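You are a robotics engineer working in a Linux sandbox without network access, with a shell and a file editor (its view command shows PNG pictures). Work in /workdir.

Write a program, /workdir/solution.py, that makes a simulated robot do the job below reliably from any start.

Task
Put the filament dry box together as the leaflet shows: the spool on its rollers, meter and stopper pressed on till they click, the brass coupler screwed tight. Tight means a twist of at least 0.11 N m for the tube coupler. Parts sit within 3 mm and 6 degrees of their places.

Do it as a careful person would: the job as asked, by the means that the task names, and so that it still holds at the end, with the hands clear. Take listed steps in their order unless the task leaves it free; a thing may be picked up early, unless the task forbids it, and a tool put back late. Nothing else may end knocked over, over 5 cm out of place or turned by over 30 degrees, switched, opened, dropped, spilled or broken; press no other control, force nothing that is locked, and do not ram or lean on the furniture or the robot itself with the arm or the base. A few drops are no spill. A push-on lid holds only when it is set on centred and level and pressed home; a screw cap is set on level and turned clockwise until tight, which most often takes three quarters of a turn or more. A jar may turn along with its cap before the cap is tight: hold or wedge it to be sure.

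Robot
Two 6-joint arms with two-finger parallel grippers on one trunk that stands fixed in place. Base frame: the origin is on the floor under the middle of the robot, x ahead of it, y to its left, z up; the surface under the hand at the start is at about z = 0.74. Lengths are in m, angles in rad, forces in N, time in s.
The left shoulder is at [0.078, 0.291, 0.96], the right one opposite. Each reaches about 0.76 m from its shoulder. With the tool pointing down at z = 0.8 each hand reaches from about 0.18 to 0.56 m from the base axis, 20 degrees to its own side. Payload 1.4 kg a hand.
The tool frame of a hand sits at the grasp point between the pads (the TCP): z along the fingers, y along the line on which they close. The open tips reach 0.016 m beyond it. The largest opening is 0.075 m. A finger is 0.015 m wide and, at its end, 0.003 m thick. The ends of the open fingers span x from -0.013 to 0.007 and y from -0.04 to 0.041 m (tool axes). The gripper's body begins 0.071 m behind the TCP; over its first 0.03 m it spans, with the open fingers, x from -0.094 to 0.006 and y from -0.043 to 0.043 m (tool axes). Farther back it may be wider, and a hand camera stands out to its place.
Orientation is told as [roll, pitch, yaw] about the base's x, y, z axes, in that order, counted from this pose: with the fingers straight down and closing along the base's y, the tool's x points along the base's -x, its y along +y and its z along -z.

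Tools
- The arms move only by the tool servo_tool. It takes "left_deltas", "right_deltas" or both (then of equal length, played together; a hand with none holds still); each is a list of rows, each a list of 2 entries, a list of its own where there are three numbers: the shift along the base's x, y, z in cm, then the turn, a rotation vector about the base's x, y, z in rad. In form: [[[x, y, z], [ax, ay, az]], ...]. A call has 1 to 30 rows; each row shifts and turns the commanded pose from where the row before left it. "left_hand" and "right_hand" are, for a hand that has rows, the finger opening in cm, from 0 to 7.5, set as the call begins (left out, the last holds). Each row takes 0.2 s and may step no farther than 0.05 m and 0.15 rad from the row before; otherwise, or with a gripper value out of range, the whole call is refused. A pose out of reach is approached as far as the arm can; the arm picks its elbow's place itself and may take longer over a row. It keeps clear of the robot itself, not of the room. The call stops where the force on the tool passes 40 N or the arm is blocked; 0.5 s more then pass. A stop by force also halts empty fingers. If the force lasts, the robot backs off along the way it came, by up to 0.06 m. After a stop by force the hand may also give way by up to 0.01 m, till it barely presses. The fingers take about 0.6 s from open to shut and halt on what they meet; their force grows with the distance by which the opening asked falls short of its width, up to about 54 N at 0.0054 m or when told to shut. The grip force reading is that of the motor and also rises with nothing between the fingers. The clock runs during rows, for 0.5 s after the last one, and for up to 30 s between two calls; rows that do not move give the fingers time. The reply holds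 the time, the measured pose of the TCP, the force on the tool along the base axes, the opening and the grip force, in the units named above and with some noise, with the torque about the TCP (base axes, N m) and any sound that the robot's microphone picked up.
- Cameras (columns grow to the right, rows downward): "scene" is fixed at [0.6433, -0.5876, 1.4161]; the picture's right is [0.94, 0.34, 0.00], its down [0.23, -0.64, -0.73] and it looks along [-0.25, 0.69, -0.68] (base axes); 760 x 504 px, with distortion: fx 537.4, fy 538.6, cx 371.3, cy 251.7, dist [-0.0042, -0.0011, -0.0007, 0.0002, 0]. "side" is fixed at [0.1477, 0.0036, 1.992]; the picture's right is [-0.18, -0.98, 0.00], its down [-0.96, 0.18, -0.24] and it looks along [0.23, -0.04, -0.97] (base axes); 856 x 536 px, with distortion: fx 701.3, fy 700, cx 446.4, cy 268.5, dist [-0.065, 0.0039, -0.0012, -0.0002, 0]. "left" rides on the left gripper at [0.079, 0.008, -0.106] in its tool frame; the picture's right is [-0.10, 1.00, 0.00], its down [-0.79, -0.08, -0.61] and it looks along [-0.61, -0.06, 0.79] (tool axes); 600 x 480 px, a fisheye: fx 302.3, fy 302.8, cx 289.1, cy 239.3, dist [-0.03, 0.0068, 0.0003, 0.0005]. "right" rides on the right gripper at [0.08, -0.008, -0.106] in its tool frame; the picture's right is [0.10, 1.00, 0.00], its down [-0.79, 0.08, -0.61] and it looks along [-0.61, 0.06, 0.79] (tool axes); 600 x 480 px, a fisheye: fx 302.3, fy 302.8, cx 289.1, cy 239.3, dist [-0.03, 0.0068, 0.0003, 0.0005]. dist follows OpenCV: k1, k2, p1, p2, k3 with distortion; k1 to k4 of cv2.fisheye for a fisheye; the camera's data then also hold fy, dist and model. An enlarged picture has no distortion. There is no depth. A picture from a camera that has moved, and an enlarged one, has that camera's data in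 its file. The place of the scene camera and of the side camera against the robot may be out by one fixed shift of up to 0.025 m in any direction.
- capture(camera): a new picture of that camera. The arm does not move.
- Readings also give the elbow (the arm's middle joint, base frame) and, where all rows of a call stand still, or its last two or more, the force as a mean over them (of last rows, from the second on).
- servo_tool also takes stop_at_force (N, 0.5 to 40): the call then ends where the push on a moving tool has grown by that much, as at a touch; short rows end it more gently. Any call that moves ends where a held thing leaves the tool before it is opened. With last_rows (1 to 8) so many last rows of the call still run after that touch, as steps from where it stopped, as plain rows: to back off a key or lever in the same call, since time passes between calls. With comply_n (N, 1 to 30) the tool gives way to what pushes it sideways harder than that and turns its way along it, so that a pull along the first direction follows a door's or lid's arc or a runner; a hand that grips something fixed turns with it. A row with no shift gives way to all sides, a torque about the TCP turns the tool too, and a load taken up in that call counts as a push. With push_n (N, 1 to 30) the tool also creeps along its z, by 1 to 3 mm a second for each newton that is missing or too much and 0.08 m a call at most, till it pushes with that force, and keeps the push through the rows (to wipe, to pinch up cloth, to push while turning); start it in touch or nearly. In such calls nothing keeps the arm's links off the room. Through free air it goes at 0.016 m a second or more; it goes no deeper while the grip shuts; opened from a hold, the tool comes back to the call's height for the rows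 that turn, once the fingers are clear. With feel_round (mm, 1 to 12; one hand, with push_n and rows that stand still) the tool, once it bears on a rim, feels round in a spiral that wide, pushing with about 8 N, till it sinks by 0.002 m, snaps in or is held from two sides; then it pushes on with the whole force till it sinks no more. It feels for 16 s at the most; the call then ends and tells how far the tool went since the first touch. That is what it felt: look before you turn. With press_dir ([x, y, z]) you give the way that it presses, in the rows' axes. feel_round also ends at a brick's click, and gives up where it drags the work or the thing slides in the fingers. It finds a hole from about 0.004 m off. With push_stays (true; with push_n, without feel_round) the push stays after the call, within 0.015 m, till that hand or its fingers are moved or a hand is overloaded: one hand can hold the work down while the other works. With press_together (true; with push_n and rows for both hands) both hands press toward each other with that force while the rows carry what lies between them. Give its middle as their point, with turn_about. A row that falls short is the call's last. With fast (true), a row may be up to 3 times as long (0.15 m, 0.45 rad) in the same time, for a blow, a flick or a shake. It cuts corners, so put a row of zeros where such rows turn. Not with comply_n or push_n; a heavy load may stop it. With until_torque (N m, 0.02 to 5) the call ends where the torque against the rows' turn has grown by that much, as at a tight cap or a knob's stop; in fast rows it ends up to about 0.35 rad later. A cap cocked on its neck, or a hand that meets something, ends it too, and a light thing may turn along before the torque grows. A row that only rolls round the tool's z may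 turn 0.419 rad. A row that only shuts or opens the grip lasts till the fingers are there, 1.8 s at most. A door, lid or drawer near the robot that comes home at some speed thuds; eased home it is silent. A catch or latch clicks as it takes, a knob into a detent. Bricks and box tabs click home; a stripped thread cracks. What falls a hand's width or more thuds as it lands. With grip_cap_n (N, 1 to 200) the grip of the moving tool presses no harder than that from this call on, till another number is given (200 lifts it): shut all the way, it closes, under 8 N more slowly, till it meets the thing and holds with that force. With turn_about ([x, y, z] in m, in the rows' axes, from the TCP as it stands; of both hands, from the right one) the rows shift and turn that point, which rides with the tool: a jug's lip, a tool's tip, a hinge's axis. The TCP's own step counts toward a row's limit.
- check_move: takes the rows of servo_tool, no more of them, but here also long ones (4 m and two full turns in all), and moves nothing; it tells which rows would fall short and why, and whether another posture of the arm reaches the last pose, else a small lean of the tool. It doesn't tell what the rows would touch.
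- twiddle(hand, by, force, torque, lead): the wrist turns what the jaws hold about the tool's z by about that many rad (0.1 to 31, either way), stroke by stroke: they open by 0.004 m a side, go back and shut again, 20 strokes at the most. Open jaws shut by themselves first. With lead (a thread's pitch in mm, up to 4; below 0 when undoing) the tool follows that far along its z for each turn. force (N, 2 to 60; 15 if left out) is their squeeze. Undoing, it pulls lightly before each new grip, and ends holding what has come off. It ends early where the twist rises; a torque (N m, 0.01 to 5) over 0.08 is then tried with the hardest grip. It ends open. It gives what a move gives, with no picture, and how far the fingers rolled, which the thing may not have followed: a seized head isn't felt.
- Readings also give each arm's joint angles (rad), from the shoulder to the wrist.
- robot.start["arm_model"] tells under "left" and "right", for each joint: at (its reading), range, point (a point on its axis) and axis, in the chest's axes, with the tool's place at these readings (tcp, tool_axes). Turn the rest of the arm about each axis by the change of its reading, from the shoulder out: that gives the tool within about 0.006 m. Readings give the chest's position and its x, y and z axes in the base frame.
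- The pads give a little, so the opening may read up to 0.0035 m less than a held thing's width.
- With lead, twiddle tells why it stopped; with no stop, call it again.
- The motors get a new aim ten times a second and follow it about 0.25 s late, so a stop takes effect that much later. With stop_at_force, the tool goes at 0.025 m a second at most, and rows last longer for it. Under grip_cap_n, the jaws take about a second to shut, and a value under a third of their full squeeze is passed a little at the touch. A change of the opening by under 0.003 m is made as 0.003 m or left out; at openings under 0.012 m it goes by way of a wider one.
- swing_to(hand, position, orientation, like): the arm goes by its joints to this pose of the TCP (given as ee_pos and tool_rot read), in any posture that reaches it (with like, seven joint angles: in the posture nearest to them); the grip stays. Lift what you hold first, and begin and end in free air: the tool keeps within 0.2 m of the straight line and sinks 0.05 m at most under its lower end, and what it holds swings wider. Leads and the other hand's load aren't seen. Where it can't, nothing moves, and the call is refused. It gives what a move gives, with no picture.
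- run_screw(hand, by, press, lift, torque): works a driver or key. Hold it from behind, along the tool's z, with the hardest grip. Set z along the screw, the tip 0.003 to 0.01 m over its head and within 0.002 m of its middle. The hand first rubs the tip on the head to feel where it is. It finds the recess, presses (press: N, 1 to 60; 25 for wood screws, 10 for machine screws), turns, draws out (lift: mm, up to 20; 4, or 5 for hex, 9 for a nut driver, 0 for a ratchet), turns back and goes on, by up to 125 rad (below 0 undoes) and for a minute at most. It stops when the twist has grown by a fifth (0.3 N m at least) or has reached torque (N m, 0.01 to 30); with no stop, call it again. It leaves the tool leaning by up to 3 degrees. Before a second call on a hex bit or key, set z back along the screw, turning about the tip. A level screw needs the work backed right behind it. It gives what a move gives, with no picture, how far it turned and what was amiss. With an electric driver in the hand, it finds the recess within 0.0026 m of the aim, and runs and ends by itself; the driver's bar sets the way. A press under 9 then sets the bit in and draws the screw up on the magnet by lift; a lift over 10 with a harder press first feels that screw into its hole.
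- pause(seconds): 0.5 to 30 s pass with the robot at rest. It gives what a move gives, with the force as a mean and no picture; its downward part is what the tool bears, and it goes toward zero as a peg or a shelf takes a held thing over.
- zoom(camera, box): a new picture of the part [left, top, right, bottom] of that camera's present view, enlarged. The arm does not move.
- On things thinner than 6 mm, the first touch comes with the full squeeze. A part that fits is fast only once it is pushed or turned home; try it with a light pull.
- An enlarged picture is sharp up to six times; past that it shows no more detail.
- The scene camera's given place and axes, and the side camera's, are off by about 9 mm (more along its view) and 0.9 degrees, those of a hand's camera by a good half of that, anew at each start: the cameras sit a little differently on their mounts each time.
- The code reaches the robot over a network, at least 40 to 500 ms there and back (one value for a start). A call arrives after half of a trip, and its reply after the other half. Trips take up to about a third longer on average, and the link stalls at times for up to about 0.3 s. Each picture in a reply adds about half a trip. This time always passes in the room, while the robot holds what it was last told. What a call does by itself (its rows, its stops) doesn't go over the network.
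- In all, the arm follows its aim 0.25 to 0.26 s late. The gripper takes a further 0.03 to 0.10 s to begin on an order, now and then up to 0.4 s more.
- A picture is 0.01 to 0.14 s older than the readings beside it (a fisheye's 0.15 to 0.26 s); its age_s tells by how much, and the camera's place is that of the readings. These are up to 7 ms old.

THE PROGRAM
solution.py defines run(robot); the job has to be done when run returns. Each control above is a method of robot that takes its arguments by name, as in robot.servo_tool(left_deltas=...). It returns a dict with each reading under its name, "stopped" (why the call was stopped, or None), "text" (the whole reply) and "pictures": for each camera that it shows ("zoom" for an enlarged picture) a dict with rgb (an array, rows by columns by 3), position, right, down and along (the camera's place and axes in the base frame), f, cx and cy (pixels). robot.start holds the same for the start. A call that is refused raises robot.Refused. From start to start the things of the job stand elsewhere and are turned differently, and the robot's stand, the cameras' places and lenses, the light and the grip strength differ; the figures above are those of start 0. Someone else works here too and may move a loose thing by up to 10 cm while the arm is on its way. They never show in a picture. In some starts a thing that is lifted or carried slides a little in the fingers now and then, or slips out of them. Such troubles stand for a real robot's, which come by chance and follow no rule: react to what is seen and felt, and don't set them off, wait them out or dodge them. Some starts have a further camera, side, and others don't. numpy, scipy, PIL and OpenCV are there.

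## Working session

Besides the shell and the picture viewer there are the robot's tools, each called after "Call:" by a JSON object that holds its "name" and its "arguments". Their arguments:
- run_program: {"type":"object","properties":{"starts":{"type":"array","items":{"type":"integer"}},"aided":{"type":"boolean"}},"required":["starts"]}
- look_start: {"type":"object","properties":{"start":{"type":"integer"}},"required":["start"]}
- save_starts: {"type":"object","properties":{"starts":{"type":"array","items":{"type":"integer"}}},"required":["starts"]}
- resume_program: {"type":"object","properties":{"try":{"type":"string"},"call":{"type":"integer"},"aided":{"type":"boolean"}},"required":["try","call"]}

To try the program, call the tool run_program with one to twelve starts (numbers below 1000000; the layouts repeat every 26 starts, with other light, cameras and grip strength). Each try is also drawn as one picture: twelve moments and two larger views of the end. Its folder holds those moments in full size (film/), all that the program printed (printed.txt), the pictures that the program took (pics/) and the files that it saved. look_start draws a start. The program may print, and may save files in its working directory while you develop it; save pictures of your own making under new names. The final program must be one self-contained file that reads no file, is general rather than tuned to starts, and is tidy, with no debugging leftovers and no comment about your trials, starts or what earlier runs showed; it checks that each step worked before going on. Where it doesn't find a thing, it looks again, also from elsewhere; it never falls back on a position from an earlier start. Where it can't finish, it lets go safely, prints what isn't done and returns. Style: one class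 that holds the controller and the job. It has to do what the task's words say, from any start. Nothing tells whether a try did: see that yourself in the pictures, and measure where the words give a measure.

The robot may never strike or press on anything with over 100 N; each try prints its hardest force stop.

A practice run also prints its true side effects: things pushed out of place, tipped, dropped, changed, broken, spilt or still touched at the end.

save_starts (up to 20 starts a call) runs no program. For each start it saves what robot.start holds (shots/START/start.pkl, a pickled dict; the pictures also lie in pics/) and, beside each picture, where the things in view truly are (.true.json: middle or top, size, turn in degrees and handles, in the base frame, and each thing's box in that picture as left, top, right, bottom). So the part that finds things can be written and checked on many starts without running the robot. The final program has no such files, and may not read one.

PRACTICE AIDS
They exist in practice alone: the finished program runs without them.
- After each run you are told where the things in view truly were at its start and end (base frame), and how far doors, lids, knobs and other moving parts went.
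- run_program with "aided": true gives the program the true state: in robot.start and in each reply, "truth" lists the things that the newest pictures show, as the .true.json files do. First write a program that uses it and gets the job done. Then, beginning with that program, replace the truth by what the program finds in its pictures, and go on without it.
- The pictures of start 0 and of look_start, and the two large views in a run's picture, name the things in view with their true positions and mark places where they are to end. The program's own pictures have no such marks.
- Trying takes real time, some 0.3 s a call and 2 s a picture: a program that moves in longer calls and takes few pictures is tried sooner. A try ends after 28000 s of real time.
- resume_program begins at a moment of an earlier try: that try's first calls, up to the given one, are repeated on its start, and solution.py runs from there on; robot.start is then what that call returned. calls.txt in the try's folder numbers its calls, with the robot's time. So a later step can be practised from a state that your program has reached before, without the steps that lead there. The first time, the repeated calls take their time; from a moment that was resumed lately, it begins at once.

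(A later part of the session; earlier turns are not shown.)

```bash
cd /workdir && cat src/e_kinds.py src/f_search.py
```

```text
# ---------------------------------------------------------------- what is known of each kind of thing

def attitudes(tilts, yaws, axis=Y):
    """Ways to lie: each a tilt with the yaws that it may have, all in degrees."""
    return [(spin(axis * tilt * DEG), yaws) for tilt in tilts]


def filling(solid):
    """Balls (x, y, z, radius) that fill a box or drum."""
    radius = np.clip(solid.half.min() / 2, min(solid.half.min(), 5 * MM), 20 * MM)
    inner = solid.half - radius
    points = block(*(np.linspace(-half, half, int(np.ceil(half / radius / 0.9)) + 1) for half in inner))
    if solid.round:
        points[:, :2] *= np.minimum(1, inner[0] / np.maximum(length(points[:, :2]), 1e-9))[:, None]
    return np.c_[carry(solid.frame, points), np.full(len(points), radius)]


def kind(name, paints, voxel, rests, solids, core=None):
    """paints: the colours it is searched by; voxel: the search's grain in mm; rests: how it may lie;
    solids: the room it takes up; core: points where nothing else can be, to be given if it is hollow."""
    balls, model = np.concatenate([filling(solid) for solid in solids]), SHAPES[name]
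    core = np.random.default_rng(0).choice(balls[:, :3], 30) if core is None else core
    return Record(name=name, shape=model, paints=paints, voxel=voxel * MM, rests=rests, solids=solids, balls=balls,
                  core=core, size=length(model.high - model.low))


HALF_TURN, FULL_TURN, FLAT = range(0, 180, 15), range(0, 360, 15), attitudes([0], [0])
HOOD = [upright_box((-99, 99), (-44, 44), (0, 143)), upright_box((-22, 22), (-7, 7), (140, 167)),
        upright_drum(24.3, (140, 149.3), (-62, 0)), upright_drum(5, (140, 151), (46, -22)), upright_drum(5, (140, 151), (76, 16))]
HOOD_CORE = block((-90, -30, 30, 90), (-42, 42), (3, 141)) * MM
KINDS = {k.name: k for k in (
    kind("base", ["teal"], 10, attitudes([0], range(0, 180, 9)),
         [upright_box((-102, 102), (-48, 48), (0, 7)), upright_box((-95, 95), (31, 40), (0, 29)),
          upright_box((-95, 95), (-40, -31), (0, 29)), upright_box((62, 94), (-31, 31), (0, 24)),
          upright_box((-94, -62), (-31, 31), (0, 24))]),
    kind("loaded base", ["teal", "purple"], 10, attitudes([0], range(0, 180, 9)), [upright_box((-102, 102), (-48, 48), (0, 139))]),
    kind("hood", ["teal"], 10, attitudes([0], range(0, 360, 9)), HOOD, HOOD_CORE),
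    kind("fallen hood", ["green"], 10, attitudes(range(0, 105, 8), range(0, 360, 9), X) + attitudes([10, 20, 30], range(0, 360, 9)),
         HOOD, HOOD_CORE),
    kind("leaflet", ["paper"], 10, attitudes([0], range(-40, 41, 4)),
         [box(pose(turn(Y * LEAFLET_SLANT), (0.078, 0, 0.127)), (0.005, 0.21, 0.15)), upright_box((60, 230), (-210, 210), (0, 100))]),
    kind("basket", ["paper"], 10, attitudes([0], range(0, 180, 9)),
         [upright_box((-149, 149), (-119, 119), (0, 63)), upright_box((-115, 115), (-80, 80), (0, 100))]),
    kind("board", ["lit grey", "pale"], 10, attitudes([0], range(0, 360, 3)),
         [upright_box((-285, 285), (-150, 150), (0, 6)), upright_box((147, 243), (-110, -42), (0, 8.5)),
          upright_box((147, 243), (-110, -101), (0, 18)), upright_box((147, 243), (-51, -42), (0, 18)),
          upright_box((156, 244), (50, 110), (0, 12)), upright_box((156, 172), (50, 110), (0, 21)),
          upright_box((228, 244), (50, 110), (0, 21))]),
    kind("shirts", ["blue"], 10, attitudes([0], range(0, 180, 9)), [upright_box((-90, 90), (-110, 110), (0, 36))]),      # less their give
    kind("spool", ["purple", "lit card"], 7, attitudes([90], HALF_TURN) + attitudes([70, 52, 35], FULL_TURN) + FLAT,
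         [upright_drum(60, (-22, 22))]),
    kind("cartridge", ["lit grey", "lit granule"], 4,
         attitudes([0, 90], HALF_TURN) + attitudes([30, 62], FULL_TURN) + attitudes([90], HALF_TURN, X),
         [upright_box((-11, 11), (-25, 25), (-29, 29))]),
    kind("roller", ["lit white"], 4, attitudes([90], HALF_TURN) + FLAT,
         [upright_drum(8, (-36.5, 36.5)), upright_drum(10.5, (24, 29.6)), upright_drum(10.5, (-29.6, -24))]),
    kind("meter", ["black", "lit display"], 4,
         attitudes([0], range(0, 180, 20)) + attitudes([90], range(0, 360, 20)) + attitudes([180], [0]), [upright_drum(20.5, (-8, 8))]),
    kind("stopper", ["red"], 4, FLAT + attitudes([90], range(0, 360, 30)), [upright_drum(8.5, (-7.7, 7.7))]),
    kind("coupler", ["lit brass", "blue"], 4, FLAT + attitudes([100], range(0, 360, 30)) + attitudes([180], [0]),
         [upright_drum(11, (-9, 3)), upright_drum(7, (0, 9))]),
)}

PAD = np.array([1, 0, 10.5]) * MM        # where the pads bear on a small thing, in the tool frame


def grips(*families):
    """Tool poses in a part's frame. Each family is (point between the pads in mm, closing axis, the fingers'
    direction, pitches about the closing axis in degrees, width in mm, cost)."""
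    tools, widths, costs = [], [], []
    for point, closing, fingers, pitches, width, cost in families:
        upright = pose(np.c_[np.cross(closing, fingers), closing, fingers], np.array(point) * MM)
        tools += [upright @ spin(Y * pitch * DEG) @ shift(-PAD) for pitch in pitches]
        widths += [width * MM] * len(pitches)
        costs += [cost] * len(pitches)
    return Record(tools=np.array(tools), widths=np.array(widths), costs=np.array(costs, float))


# Poses of the shut hand that put the lowest edge of its fingertips on the origin, from above.
TIPS = np.array([0.6, 0, 16]) * MM
POKES = np.array([spin(Z * yaw * DEG) @ spin(Y * (180 + pitch) * DEG) @ shift(X * np.sign(pitch) * 4 * MM - TIPS)
                  for yaw in range(0, 360, 15) for pitch in range(-45, 36, 10)])


def pinches(level, closing, pitches, width):
    """Families of grips on a round part from above. The fingertips reach down to a level of the part, in mm,
    and stay clear of the table if it lies on its side."""
    families = []
    for pitch in pitches:
        cos, sin = np.cos(pitch * DEG), np.sin(pitch * DEG)
        back = np.sign(sin) * max(0, 5.5 * abs(sin) + 6 * abs(cos) + 2.7 - width / 2)
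        families.append((np.cross(closing, Z) * back + Z * (level + 5.5 * cos + 5 * abs(sin)), closing, -Z, [pitch], width, 0))
    return families


def pick_ups(width, height):
    """Families of further grips that only serve to take a small drum that lies on its side or upside down."""
    return ([((1.5, 0, 0), side * Y, -X, range(-50, 51, 10), width, 0.3) for side in (-1, 1)]
            + [((1.5, 0, 0), side * Z, -X, [0], height, 0.3) for side in (-1, 1)]
            + [(point * [-1, 1, -1], Y, Z, *rest) for point, _, _, *rest in pinches(-3, Y, (-50, -40, 20, 30), width)])


def handling(name, squeeze, weight, rim, looks, leeway, turns, stands, grips):
    """squeeze and weight in N; rim: the height over its seat at which a part that is off centre lands, and looks: those
    at which it is lined up, in mm; leeway: how far aside, up (mm) and turned (degrees) it may seem when it is seated;
    turns: its symmetries; stands: the attitudes in which it may be put aside."""
    vars(KINDS[name]).update(squeeze=squeeze, weight=weight, rim=rim * MM, looks=np.array(looks) * MM,
                             leeway=np.multiply(leeway, [MM, MM, DEG]), turns=np.array(turns), stands=stands, grips=grips)


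def yawed(step, span=180, attitude=np.eye(4)):
    return [each @ attitude for each in spins(Z, np.arange(0, span, step) * DEG)]


ON_SIDE, ROUND = spin(Y * np.pi / 2), yawed(10, 360)
ROUND_BOTH_WAYS = ROUND + yawed(10, 360, spin(X * np.pi))
ANY_WAY_DOWN = [np.eye(4)] + yawed(90, 360, ON_SIDE) + yawed(180, 360, spin(X * 110 * DEG))      # the last drop on their side
SLIGHT, STEEP = range(-40, 41, 10), range(-70, 71, 10)
handling("roller", 20, 0.2, 17.5, (36, 24), (4, 4, 6), ROUND_BOTH_WAYS, yawed(45, 180, ON_SIDE),
         grips(*[((1, 0, z), Y, -X, STEEP, 16, abs(z) / 40) for z in (-10, 0, 10)],
               ((9.5, 0, 0), Z, -X, [0], 59.2, 3)))      # by its end faces, above the pins
handling("cartridge", 20, 0.4, 16.5, (35, 23), (4, 5, 6), [np.eye(4)] + [spin(axis * np.pi) for axis in (X, Y, Z)],
         yawed(45) + yawed(45, 180, ON_SIDE),
         grips(*[((0, 0, z), X, -Z, STEEP, 22, cost) for z, cost in ((12, 0), (19, 0.3))],
               *[((0, 0, z), Y, -Z, STEEP, 50, cost) for z, cost in ((12, 0.15), (19, 0.45))],
               ((0, 0, 0), Y, -X, SLIGHT, 50, 0.3), ((0, 0, 0), Z, -X, SLIGHT, 58, 0.6)))
handling("spool", 30, 3.0, 4.5, (40, 26, 11), (2.8, 3.5, 3.5), ROUND_BOTH_WAYS, yawed(30, 180, ON_SIDE),
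         grips(*[((r, 0, 0), Z, -X, range(-45, 46, 15), 44, cost) for r, cost in ((33, 0), (45, 0.5))],
               *[((36.5, side * aside, 14), side * X, -Z, [pitch], 47.5, 2)      # by the hub's hole and the rim
                 for side in (-1, 1) for pitch, aside in ((-40, -4), (-30, -1), (-20, 2), (-10, 4), (0, 6))]))
handling("hood", 50, 2.5, 21.5, (146, 136, 75, 40, 28), (4, 4, 2.5), [np.eye(4)], yawed(45, 360),
         grips(*[((0, 0, 153), axis * s, -Z, range(-50, 51, 5), width, cost)
                 for axis, width, cost in ((X, 44, 0), (Y, 14, 1)) for s in (-1, 1)],
               *[((0, 0, 157), X * s, -Z, range(-90, -50, 10), 44, 1) for s in (-1, 1)],
               *[((end * 97.5, 0, depth), X * s, Z, [pitch], 2.5, 3)      # by an end wall, when it lies on its side
                 for end in (-1, 1) for s in (-1, 1) for pitch, depth in ((-30, 18), (-45, 18), (-53, 15), (-60, 12))]))
handling("meter", 25, 0.2, 6.3, (25, 13), (4, 3.8, 5), [np.eye(4)], yawed(60, 360),
         grips(*[family for each in ROUND for family in pinches(0.5, each[:3, 0], SLIGHT, 41)]))
handling("stopper", 25, 0.05, 8.2, (27, 15), (4, 4.5, 10), ROUND, ANY_WAY_DOWN,
         grips(*pinches(-2.7, Y, STEEP, 17), *pick_ups(17, 15.4)))
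handling("coupler", 20, 0.2, 9, (28, 16), (4, 7, 10), ROUND, ANY_WAY_DOWN,
         grips(*pinches(-4.5, Y, STEEP, 21.6), *pick_ups(21.6, 18)))

# A meter that isn't face up is handled like a plain drum. Let go a little off its edge or its back, it rights itself.
UPSET_METER = Record(**{**vars(KINDS["meter"]), "turns": np.array(ROUND),
                        "stands": [each for tilt in (20, 100) for each in yawed(90, 360, spin(Y * tilt * DEG))] + [spin(X * np.pi)],
                        "grips": grips(*pinches(-3, Y, STEEP, 41), *pick_ups(41, 16))})


def seats(*places, attitude=np.eye(4)):
    return [shift(np.array(place) * MM) @ attitude for place in places]


# Where each kind of part belongs: the thing that carries it, and its poses in that thing's frame.
SEATS = {
    "roller": ("base", seats((-36, 0, 22), (36, 0, 22), attitude=spin(X * np.pi / 2))),
    "cartridge": ("base", seats((-78, 0, 36.5), (78, 0, 36.5))),
    "spool": ("base", seats((0, 0, 79), attitude=spin(X * np.pi / 2))),
    "hood": ("base", seats((0, 0, 7.5)) + seats((0, 0, 7.5), attitude=spin(Z * np.pi))),
    "stopper": ("hood", seats((46, -22, 150))),
    "meter": ("hood", seats((-62, 0, 151))),
    "coupler": ("hood", seats((76, 16, 152))),
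}

PARTS = ("roller 1", "roller 2", "cartridge 1", "cartridge 2", "spool", "hood", "stopper", "meter", "coupler")
SEARCH_ORDER = ("leaflet", "spool", "basket", "meter", "stopper", "coupler", *PARTS[:4], "board", "shirts")
STEPS = (PARTS[:4], PARTS[2:5], PARTS[5:])      # parts that are checked together
PRESSED = ("stopper", "meter")
FASTENED = (*PRESSED, "coupler")
PRESSING = (9, 15, 21, 26, 31, 35, 39)    # N
SCREW_STEP = 2.8 * DEG
RISING = 0.14                             # N m, the most twist that the joints' friction shows by itself
RESISTING = ((0.33, 1), (0.27, 2), (0.2, 8))      # twists that end a stroke when they are read so many steps running
AT_ONCE = 12                              # steps within which a tight coupler resists
MOST_TURNS = 7                            # a coupler that turns on for longer has not caught its thread
HARD, BEARING = 50, 4.5                   # N, the grip and the push while screwing

FURNITURE = [upright_box((-1000, 2000), (-2000, 2000), (0, 740)), *BODY]
UNSEEN = [upright_box((150, 1000), (-1000, 1000), (700, 920)), upright_box((590, 1000), (-1000, 1000), (700, 1020))]
WORK_AREA = np.array([[0.16, -0.72], [0.76, 0.52]])


# ---------------------------------------------------------------- searching by colour

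WOOD_COLOURED = ("lit granule", "lit card")
LARGE = 0.29        # things of this size lie flat on the table
GLIMPSE = 0.1       # a view with less of a thing's edges can't tell that it is gone
LIKELY = 0.55       # least score of a thing that is searched for
SURE, CLEAR, PLAIN = 0.22, 0.45, 0.6        # shares of edges found: the least that counts, good, very good
# Radii (mm) of two circles on a part's end, and how many times as bright as the outer the inner is at least on its top.
TOP_FACES = {"stopper": ((2.5, 6.7), 0.8), "meter": ((7.5, 17.5), 1.55)}


def spots_in(area, spacing):
    return block(*(np.arange(low, high, spacing) for low, high in area.T), (BOARD + 0.014,))


def open_sight(view):
    """Which pixels of a view are covered neither by the hand nor by the rim of the lens."""
    if view.open is None:
        height, width = view.rgb.shape[:2]
        grid = np.stack(np.meshgrid(np.arange(3, width, 6), np.arange(3, height, 6)), -1)
        rays = sight_lines(view.lens, grid.reshape(-1, 2))
        free = (rays[:, 2] > np.cos(58 * DEG)) & ~hidden(view.pose[:3, 3], carry(view.pose, rays), view.blockers)
        free = cv2.erode(free.reshape(grid.shape[:2]).astype(np.uint8), np.ones((3, 3)))
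        view.open = cv2.resize(free, (width, height), interpolation=cv2.INTER_NEAREST)
    return view.open


def depth_map(view, others):
    """Distance from the camera to the (shape, pose) pairs, for each pixel of a view."""
    height, width = view.rgb.shape[:2]
    grid = np.stack(np.meshgrid(np.arange(2, width, 4), np.arange(2, height, 4)), -1)
    depths = first_hits(view.pose[:3, 3], sight_lines(view.lens, grid.reshape(-1, 2)) @ view.pose[:3, :3].T, others)
    depths = np.minimum(depths, 9).reshape(grid.shape[:2]).astype(np.float32)
    return cv2.resize(cv2.erode(depths, np.ones((2, 2))), (width, height), interpolation=cv2.INTER_NEAREST)


def colour_volumes(views, paints, axes, others):
    """For each paint and each voxel (z, x, y) of a grid, the share of the views in which the voxel shows that paint."""
    floor = np.stack(np.meshgrid(*axes[:2], [0], indexing="ij"), -1)[:, :, 0].astype(np.float32)
    votes = np.zeros((len(axes[2]), *floor.shape[:2], len(paints)), np.float32)
    weights = np.full((*votes.shape[:3], 1), 5, np.float32)
    for view in views:
        tones = np.log(cv2.GaussianBlur(view.rgb.astype(np.float32), (0, 0), 1.05) + 4) - view.tone
        layers = [likeness(tones, PAINT_NAMES.index(paint)) for paint in paints] + [open_sight(view) * depth_map(view, others)]
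        layers = np.dstack(layers).astype(np.float32)
        for k, height in enumerate(axes[2]):
            local = carry((inverse(view.pose) @ shift(Z * height)).astype(np.float32), floor)
            shown = cv2.remap(layers, project(view.lens, local).astype(np.float32), None, cv2.INTER_NEAREST)
            distances = length(local)[..., None]
            weight = (distances < shown[..., -1:]) * (local[..., 2:] > 0.02) / (0.04 + distances ** 2)
            votes[k] += weight * shown[..., :-1]
            weights[k] += weight
    return np.ascontiguousarray(np.moveaxis(votes / weights, -1, 0))


@functools.lru_cache
def templates(name, rest):
    """For each paint of a resting thing, points about it with the share of the views from above that show them so."""
    kind, tilt = KINDS[name], KINDS[name].rests[rest][0]
    corners = carry(tilt, kind.shape.corners)
    low, high = corners.min(0), corners.max(0)
    points = np.random.default_rng(0).uniform(low - kind.voxel * (X + Y) * 2.5, high + kind.voxel * (2.5 - Z), (6000, 3))
    seen = []
    for k in range(14):
        eye = (low + high) / 2 + turn(Z * k * 2.4) @ turn(Y * 0.23 * np.sqrt(k)) @ Z * 0.4
        local = carry(inverse(tilt), np.r_[[eye], points])
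        seen.append(cast(kind.shape, local[0], unit(local[1:] - local[0]))[1])
    seen, result = np.array(seen), []
    for paint in kind.paints:
        shares = np.mean(seen == PAINT_NAMES.index(paint.split()[-1]), 0, np.float32)
        unlike = (shares < 0.3 * shares.max()) & (np.mean(seen < 0, 0) < (0.35 if paint in WOOD_COLOURED else 2))
        chosen = np.r_[np.flatnonzero(shares >= 0.65 * shares.max())[:50], np.flatnonzero(unlike)[:80]]
        result.append((points[chosen] - Z * low[2], shares[chosen]))
    return shift(-Z * low[2]) @ tilt, result


def concordance(volume, cells, shares, size):
    """For each place of a template in a volume, how well the two agree: 1 if fully, 0 if not at all."""
    total, squares, products = np.zeros((3, *size), np.float32)
    for (i, j, k), share in zip(cells, shares - shares.mean()):
        window = volume[k, i:i + size[0], j:j + size[1]]
        total += window
        squares += window * window
        products += share * window
    return 2 * products / (squares - 2 * shares.mean() * total + shares @ shares + 1e-3)


def search(kind, views, area, levels, others=()):
    """Likely poses of a kind of thing that rests at one of the levels, the best first."""
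    rests = [templates(kind.name, rest) for rest in range(len(kind.rests))]
    every = np.concatenate([points for _, paints in rests for points, _ in paints])
    pad = int(length(every[:, :2]).max() / kind.voxel) + 1
    axes = [np.arange(low - pad * kind.voxel, high + pad * kind.voxel, kind.voxel) for low, high in area.T]
    axes.append(np.arange(min(levels), max(levels) + every[:, 2].max() + kind.voxel, kind.voxel))
    volumes = colour_volumes(views, kind.paints, axes, others)
    size, found = np.array(volumes.shape[2:]) - 2 * pad, []
    for number, ((_, yaws), (rest, paints)) in enumerate(zip(kind.rests, rests)):
        for yaw, level in itertools.product(yaws, levels):
            frame, scores = standing(Z * level, yaw * DEG), -0.12 * (number > 0) - 0.05 * (level > levels[0])
            for volume, (points, shares) in zip(volumes, paints):
                cells = np.round((carry(frame, points) - Z * axes[2][0]) / kind.voxel).astype(int) + [pad, pad, 0]
                scores = scores + concordance(volume, cells, shares, size) / len(paints)
            peaks = np.argwhere((scores == cv2.dilate(scores, np.ones((7, 7)))) & (scores > 0.15))
            found += [Record(score=scores[i, j], pose=shift([axes[0][i + pad], axes[1][j + pad], 0]) @ frame @ rest)
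                      for i, j in peaks]
    return sorted(found, key=lambda guess: -guess.score)[:1500]


def distinct(guesses, apart, turned=np.pi):
    """The guesses without those that lie as near to a better one as the given distance and angle."""
    kept = []
    for guess in guesses:
        if not any(length(guess.pose[:3, 3] - other.pose[:3, 3]) < apart
                   and np.trace(guess.pose[:3, :3].T @ other.pose[:3, :3]) >= 1 + 2 * np.cos(turned) - 1e-6 for other in kept):
            kept.append(guess)
            if len(kept) == 70:
                break
    return kept


def best_views(views, points, others, count):
    """The views that show most of some points, from nearby and from different sides."""
    usable = []
    for view in views:
        eye, shown = view.pose[:3, 3], points[in_picture(view, points, 8)]
        share = np.sum(~hidden(eye, shown, [*view.blockers, *others])) / len(points)
        if share > 0.2:
            usable.append(Record(view=view, direction=unit(eye - points.mean(0)), merit=share / length(eye - points.mean(0))))
    chosen = []
    while usable and len(chosen) < count:
        best = usable.pop(int(np.argmax([each.merit for each in usable])))
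        chosen.append(best.view)
        for each in usable:
            each.merit *= min(1, 0.5 + length(each.direction - best.direction))
    return chosen


def is_likely(candidate):
    return candidate.score > LIKELY or candidate.support > 1.2 * SURE


def candidates(kind, views, area, levels, things):
    """Poses of a kind of thing whose colours and edges the views show where no known thing is, the best first.

    The edges are checked where the colours fit best, and at the other places till they fit somewhere.
    """
    others = [(thing.kind.shape, thing.pose) for thing in things]
    solids = [solid for thing in things for solid in placed(thing.kind.solids, thing.pose)]
    guesses = search(kind, views, area, levels, others)
    if guesses:
        cores = carry_each(np.array([guess.pose for guess in guesses]), kind.core)
        guesses = list(itertools.compress(guesses, clearance(cores, np.zeros(cores.shape[1]), solids) > -0.008))
    grain, found = kind.voxel / MM, []
    spread = np.array([2 * kind.voxel] * 3 + [0.12] * 3)
    if kind.size > LARGE:
        spread[2:5] = 0.001, 0.002, 0.002
    for rank, guess in enumerate(distinct(guesses, 4 * kind.voxel, 28 * DEG)):
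        if (rank >= 16 or guess.score < 0.55 * guesses[0].score) and any(map(is_likely, found)):
            break
        chosen = best_views(views, carry(guess.pose, kind.core), others, 4)
        result = fit(kind.shape, guess.pose, chosen, spread, (2.5 * grain, 1.6 * grain, grain, 3, 2.5), 160, others=others)
        result.score = result.support + 0.5 * guess.score
        if all(length(result.pose[:3, 3] - thing.pose[:3, 3]) > 0.012 for thing in things if thing.kind is kind):
            found.append(result)
        for view in chosen:
            view.blurs.clear()
    return sorted(found, key=lambda result: -result.score)


def is_gone(thing, views, others):
    """Whether views show a thing's place, but not the thing."""
    chosen = best_views(views, carry(thing.pose, thing.kind.core), others, 4)
    found = fit(thing.kind.shape, thing.pose, chosen, np.repeat([0.003, 0.05], 3), (5, 3, 2.5), 160, others=others)
    return found.seen > 5 * GLIMPSE and found.support < 0.7 * SURE


def contrast(view, patches, average):
    """How many times as bright a view shows the first of two patches of points as the second; nan if the robot hides one."""
    pixels = project(view.lens, carry(inverse(view.pose), patches))
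    shades = cv2.remap(view.rgb, pixels.astype(np.float32), None, cv2.INTER_LINEAR).mean(2) + 1
    shown = [~hidden(view.pose[:3, 3], patch, view.blockers) for patch in patches]
    first, second = (average(shade[free]) if free.mean() > 0.4 else np.nan for shade, free in zip(shades, shown))
    return first / second


def is_upside_down(thing, views):
    """Whether views show the stopper's hole or the meter's blank back at the end that its pose has as its top."""
    radii, least = TOP_FACES[thing.name]
    circles, evidence = np.multiply.outer(radii, np.c_[ring(48), np.zeros(48)]) * MM, []
    for view in views:
        eye = carry(inverse(thing.pose), view.pose[:3, 3])
        end = thing.pose @ shift(Z * np.sign(eye[2]) * thing.kind.shape.high[2])
        like_top = np.log(contrast(view, carry(end, circles), np.median) / least)
        evidence.append(like_top * np.sign(eye[2]) * max(abs(unit(eye)[2]) - 0.3, 0) / length(eye) ** 2)
    return np.nansum(evidence) < 0


def reads_upside_down(meter, views):
    """Whether views show the blank corner of the meter's display opposite to where a pose has it."""
    corner = block(np.linspace(-11, -4, 8), np.linspace(-6, -2.5, 4), (8,)) * MM
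    return np.nansum([np.log(contrast(view, carry(meter, [corner, corner * [-1, -1, 1]]), np.mean)) for view in views]) < 0
```

```bash
cd /workdir && cat src/g_control.py
```

```text
# ---------------------------------------------------------------- the robot and its job

OPEN = 0.075
STRIDE = np.array([0.07, 0.07, 0.08, 0.1, 0.1, 0.13])      # joint travel in one row
PADDING = 0.015                                            # clearance kept on the way
STANDOFF = 0.045                                           # from here the fingers come straight in on a part
LIFT = 0.03                                                # a part is raised this far before it is carried off
SPARE = 0.02                                               # the fingers open this much wider than a part
STROKE = 22                                                # steps of ten degrees in a full stroke of the wrist
ATTEMPTS = 14                                              # for each part
HARD_TO_TURN = 2.5                                         # cost of screwing that is worth turning the hood round for
DETOUR = 2.0                                               # cost of putting a part down on its way
OFF_LEVEL = 0.005                                          # how far a level thing may seem to lean
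ASTRAY = (0.019, 0.09)                                     # a hand that stays so far from its aim has met something
ASKEW = 8 * DEG                                            # a part that is put aside this much off its stand rights itself
FAR_SWIVELS = (0.35, -0.35, 0.7, -0.7, 1.05, -1.05)        # a part that isn't found in the fingers is looked for at these angles
HOVER = 0.003                                              # a part is last lined up this far over the rim of its seat
HANDY = list(itertools.product([0.36], (-0.15, 0, 0.15)))                      # near these places parts are put aside
ALL_OVER = list(itertools.product((0.28, 0.42), np.arange(-0.4, 0.3, 0.1)))    # and near these if that is of no use


class Trouble(Exception):
    """A step that can't be done as things stand."""


class Bump(Trouble):
    """A touch where none was expected."""


class NoWay(Trouble):
    """A place that an arm can't get to."""


class Limit(Bump, NoWay):
    """A move that the robot has cut short by itself."""


def new_thing(name, frame):
    """carrier: the thing in whose seat it sits; fast: whether it is snapped or screwed home; turned: how far, so far."""
    return Record(name=name, kind=KINDS[name.split()[0]], pose=frame, carrier=None, fast=False, turned=0.0)


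def is_home(thing):
    return thing.carrier is not None and (thing.fast or thing.kind.name not in FASTENED)


def is_bound(thing):
    """Whether a part can't have shifted on its carrier."""
    return bool(thing.fast or thing.turned > 0.3)


def is_level(thing):
    return thing.name == "base" or thing.name == "hood" and thing.carrier is not None and thing.pose[2, 2] > np.cos(3 * DEG)


def unseat(thing):
    thing.carrier, thing.fast, thing.turned = None, False, 0.0


def top_of(thing):
    return carry(thing.pose, Z * thing.kind.shape.high[2])


def cheapest(plans):
    return min(plans, key=lambda plan: plan.cost, default=Record(cost=np.inf))


def rides_on(thing, carrier):
    return thing.carrier is not None and (thing.carrier is carrier or rides_on(thing.carrier, carrier))


class DryBoxJob:
    def __init__(self, robot):
        self.robot = robot
        self.random = np.random.default_rng(0)
        self.heard = ""
        self.arms = [self.new_arm(name, side) for name, side in (("left", 1), ("right", -1))]
        self.things, self.lost, self.board = {}, [], None
        self.unseen = UNSEEN
        self.sightings, self.views = [], []
        self.read(robot.start)

    # ------------------------------------------------------------ moving

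    def new_arm(self, name, side):
        start = self.robot.start
        points, picture = start["arm_model"][name]["point"], start["pictures"][name]
        foot = shift(np.add(start["chest position"], [*points[0][:2], points[1][2]]))
        tool = self.reported_tool(start, name)
        mount = inverse(tool) @ lens_pose(picture)
        return Record(name=name, side=side, foot=foot, errors=np.zeros(len(ERROR_SPREAD)), held=None,
                      command=solve_joints(inverse(foot) @ tool), aim=inverse(foot) @ tool, play=FRICTION_LAG.copy(),
                      sense=np.zeros(6), load=0.0, engaged=False, adrift=False, mishaps=[],
                      lens={key: picture[key] for key in ("f", "fy", "cx", "cy", "dist", "model")},
                      size=np.array(picture["rgb"].shape[1::-1]), reported_mount=mount, mount=mount, tones=[])

    @staticmethod
    def reported_tool(reply, name):
        rotation = Rotation.from_euler("xyz", reply[name + "_tool_rot"]).as_matrix() @ np.diag([-1, 1, -1])
        return pose(rotation, reply[name + "_ee_pos"])

    def read(self, reply):
        self.reply = reply
        self.heard += reply.get("text", "")
        for arm in self.arms:
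            arm.reading = solve_joints(inverse(arm.foot) @ self.reported_tool(reply, arm.name))
            arm.joints = arm.reading - BACKLASH * np.tanh((arm.command - arm.reading) / 0.003)
            if arm.held is not None:
                arm.held.pose = true_tool(arm) @ arm.grasp
            arm.opening = reply[arm.name + "_opening"]
            arm.force = np.array(reply.get(arm.name + "_mean force", reply[arm.name + "_ft_force"]))
            arm.torque = np.array(reply[arm.name + "_wrist_torque"])

    def send(self, arm, commands, **options):
        """Play joint commands as rows of the servo. It reads them to a tenth of a millimetre, so the rest is carried on."""
        rows, aim = [], arm.aim
        for command, tool in zip(commands, link_frames(np.array(commands))[-1]):
            step = between(aim, tool)
            parts = int(max(length(step[:3]) / 0.048, length(step[3:]) / 0.145)) + 1
            step = np.round(step / parts, 4)
            for _ in range(parts):
                aim = nudged(aim, step)
                rows.append(([list(step[:3] * 100), list(step[3:])], (command, aim)))
        for k in range(0, len(rows), 30):
            try:
                reply = self.robot.servo_tool(**{arm.name + "_deltas": [row for row, _ in rows[k:k + 30]]}, **options)
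            except self.robot.Refused as refusal:
                raise NoWay(f"a move of the {arm.name} arm was refused ({refusal})") from refusal
            arm.command, arm.aim = rows[k:k + 30][-1][1]
            self.read(reply)
            stopped = reply["stopped"] or ("out of reach" if "out of reach" in reply["text"] else "")
            if stopped:
                for each in self.arms:
                    each.adrift = True
                self.regain(arm)
            if arm.held is not None and arm.opening < arm.width - 4 * MM:
                thing, arm.held, arm.load = arm.held, None, 0.0
                raise self.missing(thing, "slipped out of the fingers")
            if stopped:
                arm.engaged = True
                raise (Bump if reply["stopped"] else Limit)(f"the {arm.name} arm was stopped ({stopped})")

    def missing(self, thing, how="is not where it was"):
        """Note that a thing has to be looked for, after what it is bound to; returns the trouble to raise."""
        self.lost += [thing.carrier] * is_bound(thing) + [thing]
        return Trouble(f"the {thing.name} {how}")

    def regain(self, arm):
        """After a stop the servo's aim is unknown: set it anew to where the arm stands."""
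        arm.command, arm.aim, arm.sense, arm.adrift = arm.reading, link_frames(arm.reading)[-1], np.zeros(6), False
        with contextlib.suppress(self.robot.Refused):
            self.read(self.robot.swing_to(hand=arm.name, position=self.reply[arm.name + "_ee_pos"],
                                          orientation=self.reply[arm.name + "_tool_rot"],
                                          like=self.reply[arm.name + "_joint angles"]))

    @staticmethod
    def give(arm, joints, point, force):
        """How far the joints' aim has to lead them for the tool to exert a force at a point of its frame."""
        return tool_slopes(arm, joints, carry(true_tool(arm, joints), point))[:3].T @ force / STIFFNESS

    def slack(self, arm, joints):
        """The lead of the joints' aim at which they bear the load and their friction is idle."""
        if arm.held is None:
            return np.zeros(6)
        return self.give(arm, joints, carry(arm.grasp, arm.held.kind.shape.centre), Z * arm.load)

    def drive(self, arm, path, fine=False, free=True, **options):
        """Take the links along a path of joint angles, leading each joint by its friction lag.

        On a fine move a joint that keeps its direction keeps its lag. In free air the lag that is left at the end
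        refines what is known of the friction.
        """
        path = np.array(path)
        moving = np.abs(path - arm.joints).max(0) > (1e-4 if fine else 0.002)
        commands, before, lag, earlier = [arm.command], arm.joints, arm.command - arm.joints, arm.sense
        for joints in path:
            arm.sense = np.where(moving & (np.abs(joints - before) > 1e-5), np.sign(joints - before), arm.sense)
            lead = np.where(fine & (arm.sense == earlier), lag, self.slack(arm, joints) + friction_lag(arm, joints))
            commands.append(np.where(moving, joints + lead, commands[-1]))
            before = joints
        self.send(arm, commands[1:] + commands[-1:] * 2, **options)
        astray, strain = (length(between(true_tool(arm), true_tool(arm, aim)).reshape(2, 3)) / ASTRAY
                          for aim in (before, arm.command - self.slack(arm, before)))
        if free and astray.max() > 1 and strain.max() > 0.7:
            self.regain(arm)
            arm.engaged = True
            raise Bump(f"the {arm.name} hand met something")
        if free and not fine:
            arm.play = arm.play + 0.2 * np.clip(before - arm.joints, -0.01, 0.01) * moving * arm.sense

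    def glide(self, arm, goal, pace=0.012, **options):
        """Take the tool to a pose along a straight line, by so many metres a row."""
        start = true_tool(arm)
        step = between(start, goal)
        count = int(max(length(step[:3]), length(step[3:]) * 0.2) / pace) + 1
        path = joints_for(arm, np.array([nudged(start, step * k / count) for k in range(count + 1)]))
        if joint_room(path[1:]).min() < np.clip(joint_room(path[0]), -0.02, 0.005):
            raise NoWay(f"the {arm.name} arm doesn't reach there")
        self.drive(arm, path[1:] - path[0] + arm.joints, **options)

    def settle(self, arm, goal, point=PAD, within=(0.7 * MM, 2 * MM, 0.03), tries=6, fall=Z):
        """Bring a point of the tool to its place at a goal, within a level, a vertical and an angular tolerance.

        The level error is what would be left at the goal's height, going there along fall. Every joint that moves
        adds scatter, the more if it turns back, so only those move that are worth it. Returns whether any did.
        """
        weigh = np.eye(6)
        weigh[:2, 2] = -fall[:2] / fall[2]
        weigh /= np.repeat(within, [2, 1, 3])[:, None]
        for done in range(tries):
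            tool = true_tool(arm)
            error = weigh @ np.r_[carry(goal, point) - carry(tool, point), between(tool, goal)[3:]]
            slopes = weigh @ tool_slopes(arm, arm.joints, carry(tool, point))
            options = []
            for chosen in itertools.product((0, 1), repeat=6):
                used = slopes * chosen
                step = np.linalg.solve(used.T @ used + np.eye(6) * 400, used.T @ error)
                scatter = np.where(step * arm.sense > 0, 0.0012, 0.0028) * length(used.T)
                options.append((length(np.r_[error - used @ step, scatter]), step))
            step = min(options, key=lambda option: option[0])[1]
            if length(error) < 1 or not step.any():
                return done > 0
            self.drive(arm, [arm.joints + step], fine=True)
        return True

    def relax(self, arm):
        """Take the strain out of an arm that touches something."""
        arm.sense = np.zeros(6)
        self.send(arm, [arm.joints + self.slack(arm, arm.joints)] * 2)

    def grip(self, arm, opening, **options):
        self.send(arm, [arm.command], **{arm.name + "_hand": min(opening, OPEN) * 100}, **options)

    def obstacles(self, *excepted):
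        solids = FURNITURE + self.unseen + (placed(self.board.kind.solids, self.board.pose) if self.board else [])
        sought = self.lost[:1] if self.unseen else []
        for thing in self.things.values():
            if all(thing is not other for other in [*excepted, *sought, *(arm.held for arm in self.arms)]):
                solids = solids + placed(thing.kind.solids, thing.pose)
        return solids

    def balls_of(self, arm, opening=None):
        """The hand and what it holds, as balls in the tool frame."""
        balls = hand_balls(arm.opening if opening is None else opening)
        if arm.held is None:
            return balls
        load = arm.held.kind.balls
        return np.r_[balls, np.c_[carry(arm.grasp, load[:, :3]), load[:, 3]]]

    def route(self, arm, goal, balls):
        """Joint waypoints of a short clear way to a goal; a part is carried low and level."""
        def clear(origins, targets):
            path = origins[:, None] + (targets - origins)[:, None] * np.linspace(0, 1, 15)[1:, None]
            gone = [np.abs(path - end).max(-1) for end in (start, goal)]
            needed = np.minimum(padding, np.minimum(ends[0] + 0.06 * gone[0], ends[1] + 0.06 * gone[1]) - MM)
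            return (arm_clearance(arm, path.reshape(-1, 6), balls, solids).reshape(needed.shape) >= needed).all(1)

        def passable(way):
            marks = np.concatenate([way[:1]] + [strides(a, b, 0.5) for a, b in zip(way, way[1:])])
            return clear(marks[:-1], marks[1:]).all()

        def cost(way):
            rows = (np.abs(np.diff(way, axis=0)) / STRIDE).max(1).sum() + len(way)
            if arm.held is None:
                return rows
            tools = true_tool(arm, np.r_[way, np.add(way[1:], way[:-1]) / 2])
            tilt = length(tools[:, None, 2, :3] - tools[[0, len(way) - 1], 2, :3]).min(1).max()
            return rows + 100 * tools[:, 2, 3].max() + 400 * arm.held.kind.size * tilt

        if joint_room(goal) < 0:
            raise NoWay(f"the {arm.name} arm doesn't reach there")
        solids, start = self.obstacles(), arm.joints
        ends = arm_clearance(arm, np.array([start, goal]), balls, solids)
        for padding in (PADDING, PADDING, 0.7 * PADDING, 0.7 * PADDING):
            if passable([start, goal]):
                return [goal]
            first, last = (self.raised_from(arm, end, balls, solids, clear) for end in (start, goal))
            ways = sorted([[start, a, goal] for a in (*first, *last)] + [[start, a, b, goal] for a in first for b in last], key=cost)
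            for way in ways[:40] + ways[40::len(ways) // 120 + 1]:
                if passable(way):
                    return way[1:]
        raise NoWay(f"no clear way for the {arm.name} arm")

    def raised_from(self, arm, end, balls, solids, clear):
        """Postures above a posture that can be reached from it in one clear move."""
        tool = true_tool(arm, end)
        heights = self.random.uniform(0.01, max(0.05, 1.12 - tool[2, 3]), 300)
        steps = self.random.normal(size=(300, 6)) * heights[:, None] * [0.35, 0.35, 0, 1, 1, 1] + heights[:, None] * np.r_[Z, 0, 0, 0]
        steps[::2, 3:5] *= 0.2
        joints = joints_for(arm, np.array([nudged(tool, step) for step in steps]))
        joints = joints[joint_room(joints) > 0.06][:80]
        joints = joints[arm_clearance(arm, joints, balls, solids) > PADDING][:30]
        return joints[clear(np.tile(end, (len(joints), 1)), joints)] if len(joints) else joints

    def travel(self, arm, goal, opening=None):
        """Go to a posture by a clear way, easing in and out of each leg."""
        if arm.adrift:
            self.regain(arm)
        way = [arm.joints] + self.route(arm, goal, self.balls_of(arm, max(arm.opening, opening or 0)))
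        path = []
        for start, end in zip(way, way[1:]):
            count = int(1.3 * (np.abs(end - start) / STRIDE).max()) + 2
            shares = np.arange(1, count + 1) / count
            path += list(start + (end - start) * (shares - 0.6 * np.sin(2 * np.pi * shares) / (2 * np.pi))[:, None])
        self.drive(arm, path, **({} if opening is None else {arm.name + "_hand": opening * 100}))

    def park(self, arm):
        tool = standing([0.25, 0.5 * arm.side, 0.985], arm.side * 45 * DEG) @ spin(Y * np.pi)
        goal = joints_for(arm, tool)
        if np.abs(goal - arm.joints).max() > 0.15:
            self.travel(arm, goal)

    def nearest_first(self, frame):
        return sorted(self.arms, key=lambda arm: -arm.side * frame[1, 3])

    def choose(self, arm):
        """Make room for one arm to work."""
        self.park(self.arms[arm is self.arms[0]])

    # ------------------------------------------------------------ looking

    def picture(self, arm, box=None):
        """A view from a hand's camera, whole or enlarged."""
        reply = self.robot.capture(camera=arm.name) if box is None else self.robot.zoom(camera=arm.name, box=box)
        picture = reply["pictures"][arm.name if box is None else "zoom"]
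        tone = wood_tone(picture["rgb"]) if box is None or not arm.tones else None
        if tone is not None and self.board is None:
            arm.tones.append(tone)
        lens = arm.lens if box is None else {key: picture[key] for key in ("f", "cx", "cy")}
        return self.posed(Record(rgb=picture["rgb"], lens=lens, arm=arm, joints=arm.joints, opening=arm.opening))

    @staticmethod
    def posed(view):
        """The view with its camera's pose and colour balance as they are known by now."""
        tool = true_tool(view.arm, view.joints)
        view.pose, view.blurs, view.open = tool @ view.arm.mount, {}, None
        view.blockers = [(fingers_shape(round(view.opening, 3)), tool), (PALM, tool), (STAND, np.eye(4))]
        view.tone = np.median(view.arm.tones or [np.full(3, 5.1)], 0).astype(np.float32)
        return view

    def look_at(self, arm, point, radius):
        """An enlarged view of the ball around a point."""
        local = carry(inverse(true_tool(arm) @ arm.mount), point)
        half = np.clip(arm.lens["f"] * np.arcsin(min(1, radius / length(local))), 50, 200)
        middle = np.clip(project(arm.lens, local), half, arm.size - half)
        return self.picture(arm, [int(value) for value in np.r_[middle - half, middle + half]])

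    def sight_fingers(self, arm, views):
        """Find how the camera really sits on the hand from pictures of the open fingers; returns how well they show it."""
        for view in views:
            view.pose, view.blockers = arm.reported_mount, [(PALM, np.eye(4))]
        starts = block((-6, 0, 6), (-6, 0, 6), (-12, 0, 12)) * MM @ arm.reported_mount[:3, :3].T
        found = max((fit(fingers_shape(OPEN), shift(start), views, [0.006] * 6, (8, 5, 3, 2, 1, 0.7), 300, np.eye(4))
                     for start in starts), key=lambda each: each.support)
        found = fit(fingers_shape(OPEN), found.pose, views, [0.006] * 6, (2, 1, 0.7), prior=np.eye(4))
        arm.mount = inverse(found.pose) @ arm.reported_mount
        return found.support
```

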